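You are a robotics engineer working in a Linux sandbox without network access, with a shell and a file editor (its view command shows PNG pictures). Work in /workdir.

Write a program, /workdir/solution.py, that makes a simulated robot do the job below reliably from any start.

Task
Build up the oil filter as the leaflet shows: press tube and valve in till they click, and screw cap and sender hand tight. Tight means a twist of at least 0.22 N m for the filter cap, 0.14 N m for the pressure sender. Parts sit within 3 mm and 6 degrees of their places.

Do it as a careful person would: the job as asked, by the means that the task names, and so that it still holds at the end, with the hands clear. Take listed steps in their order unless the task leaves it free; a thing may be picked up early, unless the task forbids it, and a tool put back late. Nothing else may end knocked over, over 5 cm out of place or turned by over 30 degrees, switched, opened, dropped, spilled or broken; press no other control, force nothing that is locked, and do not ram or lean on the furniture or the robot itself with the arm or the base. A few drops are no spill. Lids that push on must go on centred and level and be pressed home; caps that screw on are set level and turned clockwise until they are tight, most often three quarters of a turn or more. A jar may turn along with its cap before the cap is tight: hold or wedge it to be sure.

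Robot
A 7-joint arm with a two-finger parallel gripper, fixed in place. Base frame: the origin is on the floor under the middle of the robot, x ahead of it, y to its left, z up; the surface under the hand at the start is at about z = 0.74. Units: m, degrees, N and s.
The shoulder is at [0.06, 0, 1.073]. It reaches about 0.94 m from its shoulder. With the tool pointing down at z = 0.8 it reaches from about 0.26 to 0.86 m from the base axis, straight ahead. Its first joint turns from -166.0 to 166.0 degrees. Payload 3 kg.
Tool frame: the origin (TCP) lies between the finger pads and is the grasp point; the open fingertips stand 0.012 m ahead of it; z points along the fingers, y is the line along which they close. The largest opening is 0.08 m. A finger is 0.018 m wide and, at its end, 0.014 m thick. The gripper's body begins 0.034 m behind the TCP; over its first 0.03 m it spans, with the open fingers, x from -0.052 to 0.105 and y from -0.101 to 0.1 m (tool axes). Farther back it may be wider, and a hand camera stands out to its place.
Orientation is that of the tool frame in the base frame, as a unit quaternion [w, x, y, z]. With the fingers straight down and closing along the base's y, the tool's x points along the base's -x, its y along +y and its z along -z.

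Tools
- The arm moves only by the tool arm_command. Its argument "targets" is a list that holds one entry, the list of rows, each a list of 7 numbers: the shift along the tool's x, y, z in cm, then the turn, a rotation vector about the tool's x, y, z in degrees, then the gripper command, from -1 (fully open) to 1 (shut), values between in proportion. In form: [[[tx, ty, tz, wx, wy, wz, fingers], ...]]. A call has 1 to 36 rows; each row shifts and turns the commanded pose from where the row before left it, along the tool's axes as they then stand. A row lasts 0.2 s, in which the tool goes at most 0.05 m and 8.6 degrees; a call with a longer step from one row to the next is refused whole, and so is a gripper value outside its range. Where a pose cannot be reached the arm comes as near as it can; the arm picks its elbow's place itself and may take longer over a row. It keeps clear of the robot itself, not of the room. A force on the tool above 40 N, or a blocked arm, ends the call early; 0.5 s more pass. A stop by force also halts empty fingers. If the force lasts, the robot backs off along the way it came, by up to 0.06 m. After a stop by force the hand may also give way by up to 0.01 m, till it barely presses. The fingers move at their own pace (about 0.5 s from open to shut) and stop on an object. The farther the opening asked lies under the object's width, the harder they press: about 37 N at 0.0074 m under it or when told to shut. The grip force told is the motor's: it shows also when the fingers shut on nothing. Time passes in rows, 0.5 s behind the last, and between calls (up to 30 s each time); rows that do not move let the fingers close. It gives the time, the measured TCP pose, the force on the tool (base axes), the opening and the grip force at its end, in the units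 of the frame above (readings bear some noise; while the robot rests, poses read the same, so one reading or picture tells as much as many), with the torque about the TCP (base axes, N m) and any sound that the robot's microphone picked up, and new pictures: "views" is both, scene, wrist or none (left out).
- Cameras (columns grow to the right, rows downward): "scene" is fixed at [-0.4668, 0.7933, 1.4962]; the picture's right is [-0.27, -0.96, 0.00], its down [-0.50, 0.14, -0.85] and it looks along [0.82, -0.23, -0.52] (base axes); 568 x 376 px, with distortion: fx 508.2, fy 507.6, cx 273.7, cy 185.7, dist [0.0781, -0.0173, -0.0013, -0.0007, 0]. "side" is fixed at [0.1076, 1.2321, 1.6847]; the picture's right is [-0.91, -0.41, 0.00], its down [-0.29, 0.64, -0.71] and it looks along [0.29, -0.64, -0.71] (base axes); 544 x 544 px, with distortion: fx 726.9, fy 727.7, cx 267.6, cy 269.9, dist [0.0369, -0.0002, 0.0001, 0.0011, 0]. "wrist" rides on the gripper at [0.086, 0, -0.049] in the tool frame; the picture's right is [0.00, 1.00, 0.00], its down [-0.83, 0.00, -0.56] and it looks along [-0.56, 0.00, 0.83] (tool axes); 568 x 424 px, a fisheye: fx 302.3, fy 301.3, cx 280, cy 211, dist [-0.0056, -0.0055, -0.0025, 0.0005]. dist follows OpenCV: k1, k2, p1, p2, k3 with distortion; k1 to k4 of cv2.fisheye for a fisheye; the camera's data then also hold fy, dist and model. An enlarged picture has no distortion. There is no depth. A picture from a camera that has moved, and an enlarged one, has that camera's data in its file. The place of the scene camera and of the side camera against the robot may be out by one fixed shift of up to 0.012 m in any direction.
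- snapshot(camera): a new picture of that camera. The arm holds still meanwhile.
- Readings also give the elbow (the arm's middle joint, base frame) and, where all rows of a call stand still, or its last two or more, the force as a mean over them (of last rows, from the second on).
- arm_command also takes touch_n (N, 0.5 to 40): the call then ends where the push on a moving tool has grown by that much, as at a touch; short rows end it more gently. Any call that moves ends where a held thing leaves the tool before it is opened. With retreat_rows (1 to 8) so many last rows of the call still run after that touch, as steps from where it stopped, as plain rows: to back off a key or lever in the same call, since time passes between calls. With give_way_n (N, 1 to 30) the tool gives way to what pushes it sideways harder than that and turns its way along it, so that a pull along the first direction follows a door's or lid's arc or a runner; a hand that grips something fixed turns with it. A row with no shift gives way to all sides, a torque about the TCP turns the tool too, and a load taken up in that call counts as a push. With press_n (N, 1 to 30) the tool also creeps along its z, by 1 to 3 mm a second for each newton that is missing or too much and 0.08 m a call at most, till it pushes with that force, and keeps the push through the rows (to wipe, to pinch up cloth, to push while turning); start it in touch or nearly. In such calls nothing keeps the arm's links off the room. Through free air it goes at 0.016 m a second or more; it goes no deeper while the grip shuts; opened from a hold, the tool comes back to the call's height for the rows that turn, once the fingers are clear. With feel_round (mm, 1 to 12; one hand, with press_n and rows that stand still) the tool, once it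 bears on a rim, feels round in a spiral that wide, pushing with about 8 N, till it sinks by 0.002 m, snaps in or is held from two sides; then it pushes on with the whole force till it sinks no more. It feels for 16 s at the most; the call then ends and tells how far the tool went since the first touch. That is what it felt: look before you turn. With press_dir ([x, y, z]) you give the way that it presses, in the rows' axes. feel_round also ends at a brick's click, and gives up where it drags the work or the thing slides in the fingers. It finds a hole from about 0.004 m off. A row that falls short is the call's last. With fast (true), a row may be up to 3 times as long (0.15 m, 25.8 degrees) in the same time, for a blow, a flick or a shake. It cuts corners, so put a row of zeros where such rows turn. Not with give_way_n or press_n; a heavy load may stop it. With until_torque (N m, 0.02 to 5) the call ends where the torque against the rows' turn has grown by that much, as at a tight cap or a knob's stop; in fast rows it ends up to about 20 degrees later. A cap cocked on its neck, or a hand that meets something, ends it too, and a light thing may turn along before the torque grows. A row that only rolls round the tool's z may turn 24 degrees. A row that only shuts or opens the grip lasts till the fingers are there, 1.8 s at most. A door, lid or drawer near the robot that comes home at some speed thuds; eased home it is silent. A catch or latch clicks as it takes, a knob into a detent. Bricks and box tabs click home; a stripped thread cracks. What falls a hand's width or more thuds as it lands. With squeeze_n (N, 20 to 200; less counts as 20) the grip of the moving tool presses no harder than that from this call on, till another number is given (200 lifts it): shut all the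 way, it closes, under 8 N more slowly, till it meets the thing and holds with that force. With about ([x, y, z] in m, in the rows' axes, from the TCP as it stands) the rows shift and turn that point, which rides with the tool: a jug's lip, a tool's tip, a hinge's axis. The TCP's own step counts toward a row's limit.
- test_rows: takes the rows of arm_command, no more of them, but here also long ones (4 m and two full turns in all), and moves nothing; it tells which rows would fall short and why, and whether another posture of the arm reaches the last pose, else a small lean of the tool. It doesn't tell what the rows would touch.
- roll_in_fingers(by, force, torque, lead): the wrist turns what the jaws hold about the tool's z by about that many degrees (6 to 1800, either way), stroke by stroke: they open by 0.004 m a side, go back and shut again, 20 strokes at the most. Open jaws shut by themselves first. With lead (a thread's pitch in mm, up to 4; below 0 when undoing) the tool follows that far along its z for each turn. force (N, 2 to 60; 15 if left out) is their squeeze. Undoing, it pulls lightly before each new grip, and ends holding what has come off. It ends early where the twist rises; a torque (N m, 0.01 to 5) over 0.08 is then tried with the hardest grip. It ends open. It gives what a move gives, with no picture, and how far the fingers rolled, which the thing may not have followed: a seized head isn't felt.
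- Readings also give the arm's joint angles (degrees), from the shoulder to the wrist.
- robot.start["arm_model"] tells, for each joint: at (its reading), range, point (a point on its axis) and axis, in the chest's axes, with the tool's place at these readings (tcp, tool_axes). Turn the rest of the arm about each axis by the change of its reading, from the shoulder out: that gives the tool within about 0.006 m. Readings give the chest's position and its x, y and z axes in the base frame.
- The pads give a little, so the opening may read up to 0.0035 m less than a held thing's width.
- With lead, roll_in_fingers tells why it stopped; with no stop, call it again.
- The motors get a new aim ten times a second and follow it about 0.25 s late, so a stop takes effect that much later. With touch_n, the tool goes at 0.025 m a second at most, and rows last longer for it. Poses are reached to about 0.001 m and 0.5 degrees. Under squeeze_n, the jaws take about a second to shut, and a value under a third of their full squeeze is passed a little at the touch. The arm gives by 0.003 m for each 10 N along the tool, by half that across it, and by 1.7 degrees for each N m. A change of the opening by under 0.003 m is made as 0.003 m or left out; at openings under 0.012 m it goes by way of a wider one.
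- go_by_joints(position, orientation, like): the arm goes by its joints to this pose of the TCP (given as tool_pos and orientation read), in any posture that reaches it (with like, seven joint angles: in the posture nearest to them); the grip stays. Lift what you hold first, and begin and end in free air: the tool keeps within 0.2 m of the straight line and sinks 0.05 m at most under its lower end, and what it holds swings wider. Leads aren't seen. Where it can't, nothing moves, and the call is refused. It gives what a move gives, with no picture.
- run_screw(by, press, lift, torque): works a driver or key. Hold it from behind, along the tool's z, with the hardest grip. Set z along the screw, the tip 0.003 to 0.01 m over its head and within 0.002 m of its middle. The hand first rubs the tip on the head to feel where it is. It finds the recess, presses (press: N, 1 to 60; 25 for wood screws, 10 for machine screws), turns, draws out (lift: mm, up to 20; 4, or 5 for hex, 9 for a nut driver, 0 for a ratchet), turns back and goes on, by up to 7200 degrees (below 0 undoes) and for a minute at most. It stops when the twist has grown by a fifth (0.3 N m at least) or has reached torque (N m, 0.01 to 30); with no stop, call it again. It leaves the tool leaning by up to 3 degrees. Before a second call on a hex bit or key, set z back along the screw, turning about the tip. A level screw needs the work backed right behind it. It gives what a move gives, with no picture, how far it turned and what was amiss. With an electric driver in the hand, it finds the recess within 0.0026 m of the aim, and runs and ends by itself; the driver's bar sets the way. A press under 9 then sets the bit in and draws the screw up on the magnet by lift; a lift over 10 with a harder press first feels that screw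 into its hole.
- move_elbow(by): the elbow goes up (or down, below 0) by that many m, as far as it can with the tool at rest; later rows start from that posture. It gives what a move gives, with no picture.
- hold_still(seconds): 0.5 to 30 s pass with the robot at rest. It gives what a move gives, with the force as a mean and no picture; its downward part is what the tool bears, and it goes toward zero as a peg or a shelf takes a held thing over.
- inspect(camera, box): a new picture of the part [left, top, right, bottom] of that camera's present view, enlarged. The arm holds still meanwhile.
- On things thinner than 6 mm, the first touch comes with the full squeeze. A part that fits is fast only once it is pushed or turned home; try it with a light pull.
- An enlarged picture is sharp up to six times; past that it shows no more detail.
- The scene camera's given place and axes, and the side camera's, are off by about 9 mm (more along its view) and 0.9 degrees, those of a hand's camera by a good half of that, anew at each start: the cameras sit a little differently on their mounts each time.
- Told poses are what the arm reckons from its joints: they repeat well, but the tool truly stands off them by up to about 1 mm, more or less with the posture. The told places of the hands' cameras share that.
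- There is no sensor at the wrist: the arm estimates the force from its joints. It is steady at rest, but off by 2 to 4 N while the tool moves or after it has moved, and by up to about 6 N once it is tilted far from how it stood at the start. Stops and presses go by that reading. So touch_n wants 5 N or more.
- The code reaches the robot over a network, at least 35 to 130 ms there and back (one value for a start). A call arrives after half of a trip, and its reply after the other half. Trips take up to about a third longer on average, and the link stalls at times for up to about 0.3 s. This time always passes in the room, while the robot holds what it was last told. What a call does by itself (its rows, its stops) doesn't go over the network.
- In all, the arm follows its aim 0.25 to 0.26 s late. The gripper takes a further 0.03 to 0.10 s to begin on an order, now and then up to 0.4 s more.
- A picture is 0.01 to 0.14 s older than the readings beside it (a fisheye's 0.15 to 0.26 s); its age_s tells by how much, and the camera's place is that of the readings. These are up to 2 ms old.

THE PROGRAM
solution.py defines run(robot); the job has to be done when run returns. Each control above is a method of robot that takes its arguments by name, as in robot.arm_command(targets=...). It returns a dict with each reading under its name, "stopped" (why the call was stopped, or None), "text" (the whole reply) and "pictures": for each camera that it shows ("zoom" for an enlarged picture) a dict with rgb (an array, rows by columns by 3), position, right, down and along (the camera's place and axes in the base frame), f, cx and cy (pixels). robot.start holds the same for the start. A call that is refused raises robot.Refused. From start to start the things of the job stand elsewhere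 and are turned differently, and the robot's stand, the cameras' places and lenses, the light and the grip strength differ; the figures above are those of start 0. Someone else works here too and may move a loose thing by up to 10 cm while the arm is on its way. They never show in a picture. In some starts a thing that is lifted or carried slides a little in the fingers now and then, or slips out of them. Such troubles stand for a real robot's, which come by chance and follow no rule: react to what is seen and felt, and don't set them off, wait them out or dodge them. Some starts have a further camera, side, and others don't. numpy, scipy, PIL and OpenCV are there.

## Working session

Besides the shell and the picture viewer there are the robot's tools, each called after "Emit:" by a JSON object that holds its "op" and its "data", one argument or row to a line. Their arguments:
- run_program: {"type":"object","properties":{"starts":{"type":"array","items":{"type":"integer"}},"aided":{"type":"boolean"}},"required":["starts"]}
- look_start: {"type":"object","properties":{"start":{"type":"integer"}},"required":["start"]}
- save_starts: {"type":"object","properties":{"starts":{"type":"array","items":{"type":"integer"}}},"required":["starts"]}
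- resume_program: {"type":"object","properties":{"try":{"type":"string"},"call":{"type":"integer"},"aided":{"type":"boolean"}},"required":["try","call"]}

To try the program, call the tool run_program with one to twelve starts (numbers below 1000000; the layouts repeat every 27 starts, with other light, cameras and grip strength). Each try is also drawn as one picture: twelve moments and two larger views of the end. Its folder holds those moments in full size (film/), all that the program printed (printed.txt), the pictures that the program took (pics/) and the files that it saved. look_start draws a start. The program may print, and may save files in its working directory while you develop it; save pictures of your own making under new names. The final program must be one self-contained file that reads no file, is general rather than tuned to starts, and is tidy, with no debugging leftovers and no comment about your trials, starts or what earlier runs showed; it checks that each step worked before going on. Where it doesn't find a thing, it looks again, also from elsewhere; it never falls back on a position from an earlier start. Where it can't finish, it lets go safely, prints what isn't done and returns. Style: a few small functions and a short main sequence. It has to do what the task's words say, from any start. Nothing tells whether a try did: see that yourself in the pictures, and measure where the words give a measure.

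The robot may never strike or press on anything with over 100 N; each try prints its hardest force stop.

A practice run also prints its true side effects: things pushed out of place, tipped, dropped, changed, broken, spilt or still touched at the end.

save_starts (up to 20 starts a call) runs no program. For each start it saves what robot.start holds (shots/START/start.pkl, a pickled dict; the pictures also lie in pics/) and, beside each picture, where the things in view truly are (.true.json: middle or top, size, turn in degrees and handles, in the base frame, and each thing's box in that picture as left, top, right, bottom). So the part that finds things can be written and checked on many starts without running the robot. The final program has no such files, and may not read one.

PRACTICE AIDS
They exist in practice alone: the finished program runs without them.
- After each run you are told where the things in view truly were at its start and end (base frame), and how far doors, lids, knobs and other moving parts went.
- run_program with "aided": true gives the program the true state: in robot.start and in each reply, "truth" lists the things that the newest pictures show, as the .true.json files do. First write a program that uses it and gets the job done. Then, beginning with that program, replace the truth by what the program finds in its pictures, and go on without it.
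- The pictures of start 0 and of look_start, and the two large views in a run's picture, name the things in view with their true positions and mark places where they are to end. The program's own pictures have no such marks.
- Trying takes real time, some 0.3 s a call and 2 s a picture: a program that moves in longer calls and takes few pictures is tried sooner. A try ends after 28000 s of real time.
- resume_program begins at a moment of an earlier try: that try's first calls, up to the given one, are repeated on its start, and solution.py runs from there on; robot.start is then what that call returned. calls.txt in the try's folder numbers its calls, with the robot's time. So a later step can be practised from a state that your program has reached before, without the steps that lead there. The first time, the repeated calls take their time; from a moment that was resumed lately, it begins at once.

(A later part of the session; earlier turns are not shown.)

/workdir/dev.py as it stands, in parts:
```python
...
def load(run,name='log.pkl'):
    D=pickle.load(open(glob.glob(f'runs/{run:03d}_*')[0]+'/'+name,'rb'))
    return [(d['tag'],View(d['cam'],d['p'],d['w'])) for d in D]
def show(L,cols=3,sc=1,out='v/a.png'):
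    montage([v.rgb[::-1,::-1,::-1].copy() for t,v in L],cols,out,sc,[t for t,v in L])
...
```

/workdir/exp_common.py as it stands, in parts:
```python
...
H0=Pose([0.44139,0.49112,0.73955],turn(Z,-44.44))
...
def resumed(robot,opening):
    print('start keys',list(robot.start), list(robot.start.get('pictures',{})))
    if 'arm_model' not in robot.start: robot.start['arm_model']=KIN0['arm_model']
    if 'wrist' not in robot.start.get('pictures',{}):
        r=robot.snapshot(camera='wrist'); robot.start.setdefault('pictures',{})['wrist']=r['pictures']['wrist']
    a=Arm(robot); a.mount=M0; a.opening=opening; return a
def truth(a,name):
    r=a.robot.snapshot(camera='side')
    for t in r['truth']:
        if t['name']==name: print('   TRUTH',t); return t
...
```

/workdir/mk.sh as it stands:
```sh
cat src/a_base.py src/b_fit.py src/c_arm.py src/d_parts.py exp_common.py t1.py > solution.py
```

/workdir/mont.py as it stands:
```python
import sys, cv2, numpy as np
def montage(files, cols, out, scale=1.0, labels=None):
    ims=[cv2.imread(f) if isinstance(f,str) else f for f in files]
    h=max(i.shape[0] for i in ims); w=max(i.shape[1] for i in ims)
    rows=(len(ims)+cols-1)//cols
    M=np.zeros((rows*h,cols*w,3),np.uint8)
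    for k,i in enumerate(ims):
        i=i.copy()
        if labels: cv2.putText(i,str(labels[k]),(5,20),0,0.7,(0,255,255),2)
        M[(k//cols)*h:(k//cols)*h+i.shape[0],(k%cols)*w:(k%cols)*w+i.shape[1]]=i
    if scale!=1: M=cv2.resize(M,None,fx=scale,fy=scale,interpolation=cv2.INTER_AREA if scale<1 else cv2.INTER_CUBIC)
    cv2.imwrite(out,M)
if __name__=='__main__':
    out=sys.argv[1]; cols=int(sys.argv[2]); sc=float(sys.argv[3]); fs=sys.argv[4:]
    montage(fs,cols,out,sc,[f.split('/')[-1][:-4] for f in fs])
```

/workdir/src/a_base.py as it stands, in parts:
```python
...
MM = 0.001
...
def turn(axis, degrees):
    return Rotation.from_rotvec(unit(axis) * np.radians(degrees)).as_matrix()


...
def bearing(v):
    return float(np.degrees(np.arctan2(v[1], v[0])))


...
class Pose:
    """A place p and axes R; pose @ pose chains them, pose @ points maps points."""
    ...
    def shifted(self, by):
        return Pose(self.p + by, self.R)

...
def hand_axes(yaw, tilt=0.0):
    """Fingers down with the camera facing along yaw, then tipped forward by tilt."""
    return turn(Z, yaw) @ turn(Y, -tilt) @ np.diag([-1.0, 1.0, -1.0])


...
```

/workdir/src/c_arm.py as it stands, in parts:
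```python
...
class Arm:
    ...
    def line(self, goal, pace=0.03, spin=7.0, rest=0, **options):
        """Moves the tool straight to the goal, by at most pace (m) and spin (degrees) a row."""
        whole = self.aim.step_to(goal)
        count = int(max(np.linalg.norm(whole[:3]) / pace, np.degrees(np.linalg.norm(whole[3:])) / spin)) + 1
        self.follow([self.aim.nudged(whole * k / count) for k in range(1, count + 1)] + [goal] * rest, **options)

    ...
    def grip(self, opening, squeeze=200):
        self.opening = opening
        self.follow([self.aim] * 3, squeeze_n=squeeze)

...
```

```bash
cd /workdir && cut -c1-170 runs/031_start0/printed.txt | sed 's/.name.: .pressure sender., //; s/.size.: \[[^]]*\],//'
```

```text
start keys ['stopped', 'text', 't', 'tool_pos', 'orientation', 'force', 'wrist_torque', 'width', 'grasp_force', 'joint angles', 'elbow', 'chest position', 'chest axes', '
0 open dp [-0.4 -0.   4.7] F [2.6 1.3 0.5] w 0.0319 hand -46.0 T [-0.02  0.18  0.18]  False
0 back dp [-0.2 -0.   0. ] F [2.4 0.2 0.6] w 0.0319 hand 11.3 T [ 0.    0.22 -0.05]  False
0 shut dp [-0.2 -0.2 -0.1] F [ 2.4 -0.4  1. ] w 0.0178 hand 10.9 T [0.   0.18 0.01]  False
0 creep dp [-0.3 -0.2 -0.1] F [2.6 1.1 0.8] w 0.0178 hand 9.5 T [-0.01  0.21  0.27]  False
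   TRUTH {'centre': [0.499, 0.435, 0.79],  'yaw': -169.0, 'tilt': 0, 'foot_top_z': [0.765, 0.814]}
1 creep dp [-0.4 -0.3 -0.1] F [2.  1.9 0.4] w 0.0178 hand 7.2 T [0.02 0.25 0.15]  False
2 creep dp [-0.6 -0.3 -0.1] F [ 2.9  1.3 -0.2] w 0.0178 hand 5.3 T [0.06 0.32 0.11]  False
3 creep dp [-0.4 -0.2 -0.1] F [ 2.  -1.6  0.1] w 0.0178 hand 3.4 T [0.02 0.37 0.22]  False
4 creep dp [-0.4 -0.3 -0.1] F [ 2.5  1.5 -0.3] w 0.0178 hand 1.3 T [-0.08  0.23  0.33]  False
5 creep dp [-0.4 -0.3 -0.1] F [2.4 1.1 0.9] w 0.0178 hand -0.7 T [-0.02  0.24  0.34]  False
   TRUTH {'centre': [0.499, 0.435, 0.79],  'yaw': -169.0, 'tilt': 0, 'foot_top_z': [0.765, 0.814]}
6 creep dp [-0.6 -0.3 -0.1] F [2.7 1.6 1.3] w 0.0178 hand -2.6 T [0.01 0.17 0.28]  False
7 creep dp [-0.5 -0.3 -0.1] F [2.3 0.6 1.5] w 0.0178 hand -4.2 T [0.04 0.11 0.25]  False
8 creep dp [-0.5 -0.2 -0.1] F [1.9 0.9 1.3] w 0.0178 hand -6.6 T [0.07 0.01 0.06]  False
9 creep dp [-0.5 -0.2 -0.1] F [ 0.3 -2.9  1.8] w 0.0178 hand -8.5 T [0.04 0.04 0.13]  False
10 creep dp [-0.5 -0.2 -0.1] F [ 1.5 -0.3  0.6] w 0.0178 hand -10.8 T [ 0.01 -0.02  0.06]  False
   TRUTH {'centre': [0.499, 0.435, 0.79],  'yaw': -169.0, 'tilt': 0, 'foot_top_z': [0.765, 0.814]}
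11 creep dp [-0.5 -0.2 -0.1] F [ 1.1 -3.4  0.1] w 0.0178 hand -12.8 T [-0.07  0.07  0.07]  False
12 creep dp [-0.6 -0.2 -0.1] F [ 2.4 -0.7 -0.6] w 0.0178 hand -14.8 T [0.17 0.14 0.05]  False
13 creep dp [-0.6 -0.2 -0.1] F [-0.5 -0.8  0. ] w 0.0178 hand -16.5 T [0.08 0.23 0.06]  False
14 creep dp [-0.7 -0.2  0. ] F [ 0.9  0.  -0.4] w 0.0178 hand -18.5 T [0.13 0.2  0.11]  False
15 creep dp [-0.5 -0.3  0. ] F [ 2.7 -0.6 -0.9] w 0.0178 hand -20.6 T [0.19 0.3  0.14]  False
   TRUTH {'centre': [0.499, 0.435, 0.79],  'yaw': -169.0, 'tilt': 0, 'foot_top_z': [0.765, 0.814]}
16 creep dp [-0.6 -0.2  0. ] F [ 3.1 -0.1 -0.7] w 0.0178 hand -22.5 T [0.13 0.21 0.26]  False
17 creep dp [-0.7 -0.2 -0.1] F [ 0.1  0.8 -0.4] w 0.0178 hand -24.5 T [0.07 0.16 0.34]  False
18 creep dp [-0.5 -0.3 -0.1] F [ 2.7  0.9 -0.7] w 0.0181 hand -26.4 T [0.04 0.13 0.34]  False
19 creep dp [-0.5 -0.2 -0.1] F [ 2.7  0.8 -0.8] w 0.0178 hand -28.9 T [0.01 0.22 0.12]  False
20 creep dp [-0.5 -0.2 -0.1] F [ 3.   0.6 -1. ] w 0.0178 hand -30.6 T [0.12 0.26 0.21]  False
   TRUTH {'centre': [0.499, 0.435, 0.79],  'yaw': -169.0, 'tilt': 0, 'foot_top_z': [0.765, 0.814]}
21 creep dp [-0.7 -0.2 -0.1] F [-0.6  0.9 -0.6] w 0.0178 hand -32.5 T [0.08 0.24 0.24]  False
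22 creep dp [-0.5 -0.3 -0.1] F [ 1.8  0.3 -0.9] w 0.0178 hand -34.7 T [0.04 0.17 0.25]  False
23 creep dp [-0.3 -0.4 -0.1] F [ 2.3 -0.4 -0.6] w 0.0178 hand -36.8 T [0.14 0.2  0.21]  False
24 creep dp [-0.1 -0.5 -0.1] F [ 1.1 -2.7 -1. ] w 0.0178 hand -38.8 T [0.21 0.12 0.09]  False
25 creep dp [-0.  -0.6 -0.2] F [ 2.  -3.2 -0.4] w 0.0178 hand -40.7 T [0.24 0.17 0.16]  False
   TRUTH {'centre': [0.499, 0.435, 0.79],  'yaw': -169.0, 'tilt': 0, 'foot_top_z': [0.765, 0.814]}
26 creep dp [-0.2 -0.4 -0.2] F [ 0.7 -4.2 -0.4] w 0.0178 hand -42.9 T [0.17 0.18 0.17]  False
27 creep dp [-0.3 -0.3 -0.2] F [ 1.9 -3.3 -0.9] w 0.0178 hand -44.6 T [0.13 0.18 0.23]  False
28 creep dp [-0.4 -0.2 -0.2] F [ 3.5 -0.9 -1.2] w 0.0178 hand -46.4 T [0.11 0.3  0.33]  False
29 creep dp [-0.4 -0.2 -0.2] F [ 3.8  0.7 -1.7] w 0.0178 hand -48.6 T [0.09 0.37 0.43]  False
30 creep dp [-0.4 -0.2 -0.2] F [ 2.5  0.7 -1. ] w 0.0178 hand -50.4 T [0.16 0.27 0.38]  False
   TRUTH {'centre': [0.499, 0.435, 0.79],  'yaw': -169.0, 'tilt': 0, 'foot_top_z': [0.765, 0.814]}
31 creep dp [-0.3 -0.3 -0.3] F [ 4.1  0.8 -1.3] w 0.0178 hand -52.7 T [0.13 0.24 0.35]  False
32 creep dp [-0.4 -0.2 -0.3] F [ 3.9  0.8 -1.2] w 0.0178 hand -54.8 T [0.08 0.3  0.33]  False
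33 creep dp [-0.4 -0.2 -0.3] F [ 3.8  0.8 -1.1] w 0.0181 hand -56.7 T [0.   0.28 0.3 ]  False
34 creep dp [-0.4 -0.3 -0.3] F [ 3.   0.9 -0.9] w 0.0178 hand -58.8 T [-0.02  0.18  0.18]  False
35 creep dp [-0.4 -0.3 -0.3] F [ 3.4  1.3 -0.8] w 0.0178 hand -60.6 T [-0.05  0.25  0.2 ]  False
   TRUTH {'centre': [0.499, 0.435, 0.79],  'yaw': -169.0, 'tilt': 0, 'foot_top_z': [0.765, 0.814]}
36 creep dp [-0.5 -0.2 -0.2] F [3.3 1.1 0. ] w 0.0178 hand -62.9 T [-0.05  0.17  0.2 ]  False
37 creep dp [-0.4 -0.3 -0.3] F [ 4.4  0.4 -0.4] w 0.0178 hand -64.7 T [0.01 0.26 0.32]  False
38 creep dp [-0.4 -0.1 -0.3] F [3.8 0.  0. ] w 0.0178 hand -66.7 T [-0.05  0.12  0.35]  False
39 creep dp [-0.4 -0.2 -0.3] F [ 4.6 -0.3 -0.1] w 0.0178 hand -68.7 T [0.06 0.12 0.47]  False
39 open dp [-0.5 -0.2 -0.2] F [ 3.6 -0.7 -0.6] w 0.0319 hand -69.3 T [0.14 0.17 0.2 ]  False
   TRUTH {'centre': [0.499, 0.435, 0.79],  'yaw': -169.0, 'tilt': 0, 'foot_top_z': [0.765, 0.814]}
```

```bash
cd /workdir && cat > t1.py <<'E'
def run(robot):
    a=resumed(robot,0.0)
    B=H0@np.array([0.08,0,0.0245])+[0.0003,0,0]; hy=bearing(H0.R[:,0])
    k=0; G=Pose(41*MM*Z,hand_axes(0,-35))
    P=Pose(B+0.002*Z,turn(Z,hy+55))@G
    def st(tag): print(k,tag,'dp',((a.pose.p-P.p)*1e3).round(1),'F',a.force,'w',a.width,'hand',round(bearing(a.pose.R[:,1])-90,1),"Tz",a.torque[2],(a.stopped or '')[:60], 'heard' in a.text and a.text or '')
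    a.grip(0.04); st('open'); a.line(P,spin=8); st('back')
    T=[]
    for k in range(40):
        a.line(Pose(a.aim.p,turn(Z,-2)@a.aim.R),spin=1,rest=2); T.append(a.torque[2])
    print('baseline',np.array(T),np.mean(T),np.std(T))
    P=Pose(B,turn(Z,hy+45))@Pose(27*MM*Z,hand_axes(0,-35))
    a.line(P.shifted(0.014*Z)); a.line(P,0.003); st('hex'); a.grip(0); st('shut'); truth(a,'pressure sender')
    for k in range(35):
        a.line(Pose(a.aim.p,turn(Z,-2)@a.aim.R),spin=1,rest=2); st('creep')
        if k%5==0: truth(a,'pressure sender')
        if a.stopped: break
    a.grip(0.04); st('open'); truth(a,'pressure sender')
E
sh mk.sh
```

```text
(no output)
```

Emit:
{"op": "resume_program", "data": {
  "try": "028_start0",
  "call": 299,
  "aided": true
}}

```text
start 0: the program ran to its end; ended at 579 s after 91 calls; force stops 0; side effects: none; picture: runs/032_start0/film.png
truly, at the start (base frame, m): filter element middle [0.585, 0.54, 0.771], turned 90.0 degrees; sealing ring middle [0.565, 0.363, 0.766], turned -43.0 degrees; centre tube middle [0.615, 0.452, 0.783], turned -43.0 degrees; bypass valve middle [0.365, 0.392, 0.751], turned -59.0 degrees; filter cap middle [0.366, 0.674, 0.773], turned -95.0 degrees; pressure sender middle [0.635, 0.239, 0.751], turned -2.0 degrees; slim relay middle [0.159, 0.716, 0.763], turned -45.0 degrees; cube relay middle [0.122, 0.753, 0.763], turned -45.0 degrees; cube relay middle [0.199, 0.756, 0.763], turned -45.0 degrees
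truly, at the end (base frame, m): sealing ring middle [0.442, 0.492, 0.782], turned -45.0 degrees; filter cap middle [0.442, 0.491, 0.831], turned -64.0 degrees; pressure sender middle [0.499, 0.435, 0.79], turned -169.0 degrees; parts board middle [0.592, 0.392, 0.752], turned -43.0 degrees; leaflet middle [0.685, 0.706, 0.873], turned -45.0 degrees; cube relay middle [0.199, 0.756, 0.763], turned -45.0 degrees; slim relay middle [0.159, 0.716, 0.763], turned -45.0 degrees; fuse puller middle [0.238, 0.795, 0.765], turned -45.0 degrees
0.23  
14 creep dp [ 2.4 -1.7  0.5] F [ 7.5 -3.5  2.1] w 0.0259 hand -29.0 Tz 0.2  
15 creep dp [ 2.5 -2.1  0.7] F [ 7.4 -3.1  2.1] w 0.0254 hand -31.2 Tz 0.04  
   TRUTH {'name': 'pressure sender', 'centre': [0.499, 0.435, 0.79], 'size': [0.028, 0.024, 0.049], 'yaw': -169.0, 'tilt': 0, 'foot_top_z': [0.765, 0.814]}
16 creep dp [ 2.7 -2.2  0.7] F [ 5.5 -6.   3.2] w 0.0251 hand -33.0 Tz 0.03  
17 creep dp [ 2.8 -2.5  0.9] F [ 7.6 -4.7  2.9] w 0.0248 hand -35.3 Tz 0.06  
18 creep dp [ 2.8 -2.7  1. ] F [ 7.6 -4.7  1.9] w 0.0246 hand -37.3 Tz -0.06  
19 creep dp [ 2.9 -2.9  1.2] F [ 8.4 -4.3  1. ] w 0.024 hand -39.6 Tz -0.02  
20 creep dp [ 2.9 -3.5  1.6] F [ 7.6 -5.9  1.5] w 0.0238 hand -41.3 Tz -0.05  
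   TRUTH {'name': 'pressure sender', 'centre': [0.498, 0.435, 0.79], 'size': [0.028, 0.024, 0.049], 'yaw': -169.0, 'tilt': 0, 'foot_top_z': [0.765, 0.814]}
21 creep dp [ 3.1 -3.7  1.7] F [ 5.6 -8.8  5.5] w 0.0238 hand -43.3 Tz -0.08  
22 creep dp [ 2.7 -4.   1.7] F [ 4.9 -8.2  4.8] w 0.0232 hand -45.7 Tz -0.09  
23 creep dp [ 2.5 -3.8  1.6] F [ 5.5 -8.   4.4] w 0.0232 hand -47.3 Tz 0.19  
24 creep dp [ 2.5 -3.6  1.7] F [ 2.9 -8.7  5. ] w 0.0232 hand -48.9 Tz 0.37  
25 creep dp [ 2.3 -3.4  1.7] F [ 4.7 -7.7  5.3] w 0.0232 hand -50.4 Tz 0.58  
   TRUTH {'name': 'pressure sender', 'centre': [0.499, 0.435, 0.79], 'size': [0.028, 0.024, 0.049], 'yaw': -169.0, 'tilt': 0, 'foot_top_z': [0.765, 0.814]}
26 creep dp [ 2.1 -3.2  1.6] F [ 4.9 -7.1  5.8] w 0.0232 hand -52.1 Tz 0.72  
27 creep dp [ 1.8 -2.7  1.6] F [ 3.6 -6.8  4.7] w 0.0238 hand -53.8 Tz 0.84  
28 creep dp [ 1.4 -2.3  1.6] F [ 4.5 -4.2  5.5] w 0.024 hand -56.3 Tz 0.79  
29 creep dp [ 0.9 -2.2  1.5] F [ 4.8 -4.6  3.1] w 0.0243 hand -58.3 Tz 0.75  
30 creep dp [ 0.7 -1.7  1.4] F [ 4.6 -3.3  3.2] w 0.0246 hand -60.4 Tz 0.72  
   TRUTH {'name': 'pressure sender', 'centre': [0.499, 0.435, 0.79], 'size': [0.028, 0.024, 0.049], 'yaw': -169.0, 'tilt': 0, 'foot_top_z': [0.765, 0.814]}
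31 creep dp [ 0.4 -1.6  1.3] F [ 4.2 -4.   2.6] w 0.0251 hand -62.2 Tz 0.7  
32 creep dp [ 0.1 -1.3  1.3] F [ 5.1 -3.4  3.1] w 0.0254 hand -64.3 Tz 0.71  
33 creep dp [-0.2 -1.1  1.2] F [ 4.  -0.5  3.4] w 0.0257 hand -66.1 Tz 0.63  
34 creep dp [-0.3 -0.8  1.1] F [ 3.1 -1.5  2.6] w 0.0259 hand -68.4 Tz 0.56  
34 open dp [-0.2 -0.1 -0.3] F [3.4 0.4 0. ] w 0.0397 hand -68.9 Tz 0.18  
   TRUTH {'name': 'pressure sender', 'centre': [0.499, 0.435, 0.79], 'size': [0.028, 0.024, 0.049], 'yaw': -169.0, 'tilt': 0, 'foot_top_z': [0.765, 0.814]}
```

```bash
cd /workdir && cut -c1-170 runs/032_start0/printed.txt | sed 's/.name.: .pressure sender., //; s/.size.: \[[^]]*\],//' | head -32
```

```text
start keys ['stopped', 'text', 't', 'tool_pos', 'orientation', 'force', 'wrist_torque', 'width', 'grasp_force', 'joint angles', 'elbow', 'chest position', 'chest axes', '
0 open dp [-0.4 -0.   5.1] F [2.6 1.3 0.5] w 0.0397 hand -46.0 Tz 0.18  
0 back dp [-0.   0.1 -0.2] F [2.5 0.1 0.8] w 0.0397 hand 11.1 Tz -0.07  
baseline [-0.09 -0.04 -0.01 -0.08 -0.03  0.07  0.04 -0.03 -0.06 -0.13 -0.09 -0.15 -0.06 -0.04  0.08  0.09  0.11  0.2   0.19  0.09 -0.03  0.14  0.1   0.02  0.02  0.01  0.0
 -0.01  0.05  0.14  0.08  0.12  0.06  0.03  0.    0.04  0.08  0.02 -0.06] 0.021500000000000002 0.08187032429397113
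39 hex dp [0.3 0.2 0. ] F [2.1 0.4 0.5] w 0.0397 hand 1.1 Tz -0.07  
39 shut dp [ 0.2 -0.1  0. ] F [ 2.1 -1.1  0.7] w 0.0246 hand 1.2 Tz 0.07  
   TRUTH {'centre': [0.499, 0.435, 0.79],  'yaw': -169.0, 'tilt': 0, 'foot_top_z': [0.765, 0.814]}
0 creep dp [ 0.2 -0.1  0. ] F [4.7 1.2 0.4] w 0.0248 hand -0.3 Tz 0.37  
   TRUTH {'centre': [0.499, 0.435, 0.79],  'yaw': -169.0, 'tilt': 0, 'foot_top_z': [0.765, 0.814]}
1 creep dp [-0.2 -0.1  0. ] F [1.9 2.3 0.8] w 0.0251 hand -1.8 Tz 0.57  
2 creep dp [-0.6 -0.2 -0. ] F [1.6 2.5 0.2] w 0.0254 hand -4.1 Tz 0.55  
3 creep dp [-0.9 -0.2  0. ] F [-1.6 -0.3  0.9] w 0.0257 hand -6.0 Tz 0.66  
4 creep dp [-0.6 -0.2  0.1] F [-0.8  1.9  0.8] w 0.0259 hand -8.3 Tz 0.45  
5 creep dp [-0.3 -0.3  0.1] F [ 2.3  1.8 -0.4] w 0.0259 hand -10.2 Tz 0.46  
   TRUTH {'centre': [0.499, 0.435, 0.79],  'yaw': -169.0, 'tilt': 0, 'foot_top_z': [0.765, 0.814]}
6 creep dp [-0.1 -0.3  0.1] F [2.8 1.9 0.1] w 0.0262 hand -12.1 Tz 0.46  
7 creep dp [-0.1 -0.3  0.2] F [2.3 0.9 0. ] w 0.0262 hand -14.3 Tz 0.48  
8 creep dp [ 0.4 -0.4  0.3] F [5.  2.  0.6] w 0.0265 hand -16.4 Tz 0.46  
9 creep dp [ 0.7 -0.5  0.3] F [ 5.   1.9 -0.1] w 0.0265 hand -18.4 Tz 0.46  
10 creep dp [ 1.1 -0.9  0.4] F [ 3.2 -2.3 -0.4] w 0.0262 hand -20.6 Tz 0.32  
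   TRUTH {'centre': [0.499, 0.435, 0.79],  'yaw': -169.0, 'tilt': 0, 'foot_top_z': [0.765, 0.814]}
11 creep dp [ 1.5 -1.1  0.4] F [ 5.3 -3.3  2. ] w 0.0262 hand -22.9 Tz 0.25  
12 creep dp [ 1.5 -1.2  0.6] F [ 5.8 -3.3  1.6] w 0.0262 hand -24.6 Tz 0.2  
13 creep dp [ 1.9 -1.4  0.7] F [ 7.5 -3.2  2.3] w 0.0259 hand -27.0 Tz 0.23  
14 creep dp [ 2.4 -1.7  0.5] F [ 7.5 -3.5  2.1] w 0.0259 hand -29.0 Tz 0.2  
15 creep dp [ 2.5 -2.1  0.7] F [ 7.4 -3.1  2.1] w 0.0254 hand -31.2 Tz 0.04  
   TRUTH {'centre': [0.499, 0.435, 0.79],  'yaw': -169.0, 'tilt': 0, 'foot_top_z': [0.765, 0.814]}
16 creep dp [ 2.7 -2.2  0.7] F [ 5.5 -6.   3.2] w 0.0251 hand -33.0 Tz 0.03  
17 creep dp [ 2.8 -2.5  0.9] F [ 7.6 -4.7  2.9] w 0.0248 hand -35.3 Tz 0.06  
18 creep dp [ 2.8 -2.7  1. ] F [ 7.6 -4.7  1.9] w 0.0246 hand -37.3 Tz -0.06  
19 creep dp [ 2.9 -2.9  1.2] F [ 8.4 -4.3  1. ] w 0.024 hand -39.6 Tz -0.02  
```

```bash
cd /workdir && python - <<'E'
import pickle,cv2,numpy as np
from mont import montage
ims=[];
for s in range(27):
    d=pickle.load(open(f'shots/{s}/start.pkl','rb'))
    ims.append(d['pictures']['wrist']['rgb'][::-1,::-1,::-1].copy())
    print(s,d['tool_pos'],d['orientation'],d['chest position'][2],{c:p['rgb'].shape[:2] for c,p in d['pictures'].items()}, round(d['pictures']['wrist']['f']))
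montage(ims[:20],4,'v/a.png',0.7,list(range(20)))
E
```

```text
0 [0.1398, 0.4635, 1.1034] [0.0, 0.0, 1.0, 0.0] 1.0729 {'scene': (376, 568), 'wrist': (424, 568), 'side': (544, 544)} 302
1 [0.1077, 0.3656, 1.0364] [0.0, 0.0, 1.0, 0.0] 1.0732 {'scene': (376, 568), 'wrist': (424, 568), 'side': (544, 544)} 302
2 [0.4305, 0.2235, 1.0211] [0.0, 0.0, 1.0, 0.0] 1.073 {'scene': (376, 568), 'wrist': (424, 568), 'side': (544, 544)} 302
3 [0.0288, 0.5355, 1.0786] [-0.001, 0.0, 1.0, 0.0] 1.0731 {'scene': (376, 568), 'wrist': (424, 568), 'side': (544, 544)} 302
4 [0.3894, -0.1543, 1.006] [0.0, 0.0, 1.0, 0.0] 1.0732 {'scene': (376, 568), 'wrist': (424, 568), 'side': (544, 544)} 302
5 [0.0632, 0.4723, 1.0566] [0.0, 0.0, 1.0, 0.0] 1.0732 {'scene': (376, 568), 'wrist': (424, 568), 'side': (544, 544)} 302
6 [-0.0491, 0.4927, 1.0734] [0.0, -0.001, 1.0, 0.0] 1.073 {'scene': (376, 568), 'wrist': (424, 568), 'side': (544, 544)} 302
7 [0.4071, 0.238, 1.0463] [0.0, 0.0, 1.0, 0.001] 1.0729 {'scene': (376, 568), 'wrist': (424, 568), 'side': (544, 544)} 302
8 [0.0538, 0.5039, 1.0383] [0.0, 0.0, 1.0, 0.0] 1.073 {'scene': (376, 568), 'wrist': (424, 568), 'side': (544, 544)} 302
9 [0.3938, 0.2578, 1.0324] [0.0, 0.0, 1.0, 0.0] 1.0731 {'scene': (376, 568), 'wrist': (424, 568), 'side': (544, 544)} 302
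10 [0.3092, 0.4635, 1.1042] [0.0, -0.001, 1.0, 0.0] 1.0733 {'scene': (376, 568), 'wrist': (424, 568), 'side': (544, 544)} 302
11 [0.3432, 0.4422, 1.0373] [0.0, 0.0, 1.0, 0.0] 1.073 {'scene': (376, 568), 'wrist': (424, 568), 'side': (544, 544)} 302
12 [0.0666, 0.4222, 1.0352] [0.0, 0.0, 1.0, 0.0] 1.073 {'scene': (376, 568), 'wrist': (424, 568), 'side': (544, 544)} 302
13 [0.3802, -0.1839, 1.0679] [0.0, -0.001, 1.0, -0.001] 1.073 {'scene': (376, 568), 'wrist': (424, 568), 'side': (544, 544)} 302
14 [0.4277, 0.2713, 1.0015] [0.0, 0.001, 1.0, 0.0] 1.073 {'scene': (376, 568), 'wrist': (424, 568), 'side': (544, 544)} 302
15 [0.1147, 0.3558, 1.1021] [0.0, 0.0, 1.0, 0.0] 1.0731 {'scene': (376, 568), 'wrist': (424, 568), 'side': (544, 544)} 302
16 [0.4352, 0.0998, 1.0823] [0.001, 0.0, 1.0, 0.0] 1.0729 {'scene': (376, 568), 'wrist': (424, 568), 'side': (544, 544)} 302
17 [0.4134, 0.2734, 1.0902] [0.0, 0.0, 1.0, 0.0] 1.0732 {'scene': (376, 568), 'wrist': (424, 568), 'side': (544, 544)} 302
18 [0.512, 0.0112, 1.0965] [-0.001, -0.001, 1.0, -0.001] 1.073 {'scene': (376, 568), 'wrist': (424, 568), 'side': (544, 544)} 302
19 [0.4207, 0.246, 1.0728] [0.0, -0.001, 1.0, 0.0] 1.073 {'scene': (376, 568), 'wrist': (424, 568), 'side': (544, 544)} 302
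20 [0.4474, -0.0644, 1.0008] [0.0, 0.0, 1.0, 0.0] 1.073 {'scene': (376, 568), 'wrist': (424, 568), 'side': (544, 544)} 302
21 [-0.0061, 0.4835, 1.0476] [-0.001, -0.001, 1.0, -0.001] 1.0731 {'scene': (376, 568), 'wrist': (424, 568), 'side': (544, 544)} 302
22 [0.2483, 0.3607, 0.998] [0.0, 0.0, 1.0, 0.0] 1.0731 {'scene': (376, 568), 'wrist': (424, 568), 'side': (544, 544)} 302
23 [0.4949, -0.0468, 1.0822] [-0.001, 0.0, 1.0, 0.0] 1.0728 {'scene': (376, 568), 'wrist': (424, 568), 'side': (544, 544)} 302
24 [0.4388, 0.2064, 1.0794] [0.001, -0.001, 1.0, -0.001] 1.073 {'scene': (376, 568), 'wrist': (424, 568), 'side': (544, 544)} 302
25 [0.0617, 0.5399, 1.0532] [0.001, 0.0, 1.0, 0.0] 1.0731 {'scene': (376, 568), 'wrist': (424, 568), 'side': (544, 544)} 302
26 [0.4655, 0.1064, 1.0051] [0.0, 0.0, 1.0, 0.0] 1.073 {'scene': (376, 568), 'wrist': (424, 568), 'side': (544, 544)} 302
```

View /workdir/v/a.png

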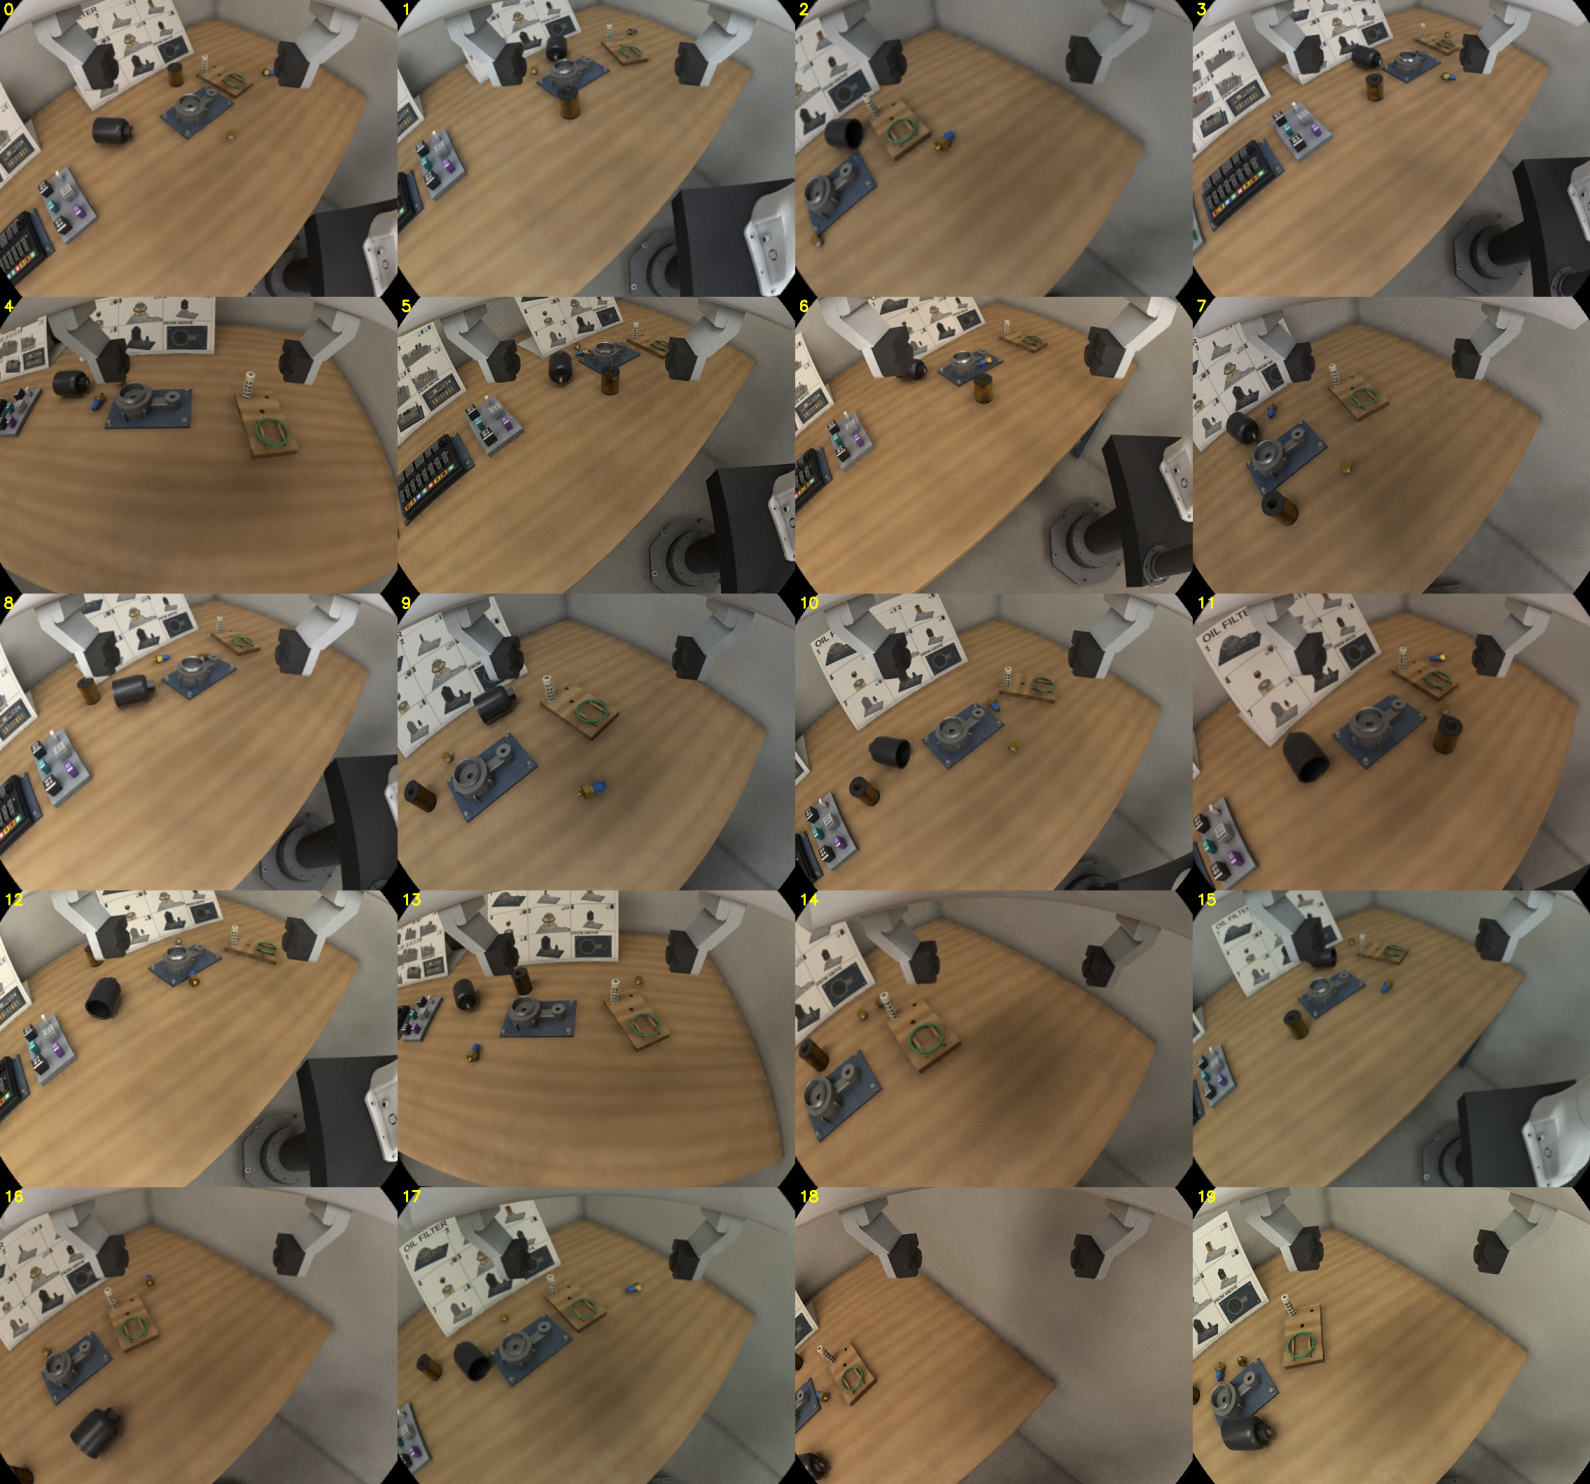

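```bash
cd /workdir && cat g1.py g2.py; python - <<'E'
exec(open('dev.py').read())
L=load(7)
print([t for t,v in L])
show([l for l in L][:24],6,0.45)
E
```

```text
exec(open('dev.py').read())
D=pickle.load(open('runs/005_start0/geo.pkl','rb'))
V=[View(d['cam'],d['p'],d['w']) for d in D if d['tag']=='housing']
V=[V[i] for i in (0,1,2,3,4,5,7,8)]
c=backproject(V[0],(518/1.5,373/1.5),0.776); b=backproject(V[0],(212/1.5,375/1.5),0.776); print(c*1000,b*1000,np.linalg.norm(b-c))
d0=np.array([-59,120,55,36,40,51,28,25.5,82,36,15.5,5.5,36,7.])
def build(d):
    return [block(d[0],d[1],-d[2],d[2],0,6,'1'),Round(6,d[3],d[4],rims='1',bore=20.),Round(d[3],d[5],d[6],bore=d[7],rims='1b'),Round(6,d[9],d[10],at=(d[8],0),bore=d[11],rims='1b'),Round(20,d[12],21,bore=d[13],rims='b')]
p0=Pose([*c[:2],0.74],turn(Z,bearing(b-c)))
def scene(x):
    return build(d0+x[10:]*3),p0.nudged(np.r_[x[:3]*0.01,0,0,x[3]*0.1]),CAMERA.nudged(np.r_[x[4:7]*0.005,x[7:10]*0.01])
t=time.time(); x,s=align_dims(scene,V,24,0.003); print(x,s,time.time()-t); print(d0+x[10:]*3)
sh,po,mo=scene(x); print(po.p*1000,bearing(po.R[:,0]),CAMERA.step_to(mo)*1000)
pickle.dump((po.p,po.R,mo.p,mo.R),open('cal0.pkl','wb'))
montage([draw(v,[(sh,po)],mo,1.5) for v in (V[0],V[1],V[2],V[6])],2,'v/a.png')
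exec(open('dev.py').read())
D=[d for d in pickle.load(open('runs/005_start0/geo.pkl','rb')) if d['tag']=='hand']
class FV(View):
    def __init__(s,d):
        c=d['cam']; s.lens=c; s.rgb=c['rgb']; s.width=0.08
        s.cam=Pose(c['position'],np.column_stack([c['right'],c['down'],c['along']]))
        w,x,y,z=d['q']; s.hand=Pose(d['p'],Rotation.from_quat([x,y,z,w]).as_matrix())
        s.soft=cv2.GaussianBlur(np.log(s.rgb.astype(np.float32)+25),(0,0),0.9)
# hand-picked points are replaced by an overlay that is adjusted by eye
def wire(im,v,shape,pose,off,sc,col=(0,0,255)):
    for pc in shape:
        for P,T in pc.edges(pose.inv@v.cam.p):
            for u in lens_pixels(v.lens,v.cam.inv@(pose@P))+off:
                cv2.circle(im,tuple(int(round(c*8)) for c in (u+0.5)*sc-0.5),6,col,-1,cv2.LINE_AA,3)
ims=[]
import sys
for k,off in ((11,OFF:=np.array([float(sys.argv[1]),float(sys.argv[2])])),(7,OFF),(1,OFF),(9,OFF)):
    v=FV(D[k]); sc=1.7; im=cv2.resize(v.rgb[...,::-1],None,fx=sc,fy=sc,interpolation=cv2.INTER_CUBIC)
    wire(im,v,[block(-9,9,40,54,-8,12,'01s'),block(-9,9,-54,-40,-8,12,'01s')],v.hand,off,sc,(0,255,0))
    wire(im,v,[block(-18,18,-100,100,-36,-34,'1'),block(-52,-27,-15,15,-82,-44,'01s'),Round(-150,-108,44,rims='1')],v.hand,off,sc)
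    wire(im,v,[block(-12.5,12.5,-12.5,12.5,-26,-1,'01s')],v.hand@CAMERA,off,sc,(255,0,0))
    ims.append(im)
montage(ims,2,'v/a.png')
['board', 'board', 'board', 'board', 'valve', 'valve', 'valve', 'sender', 'sender', 'sender', 'cap', 'cap', 'cap', 'cap', 'element', 'element', 'element', 'tube', 'tube_grip', 'tube_held', 'tube_over', 'tube_in']
```

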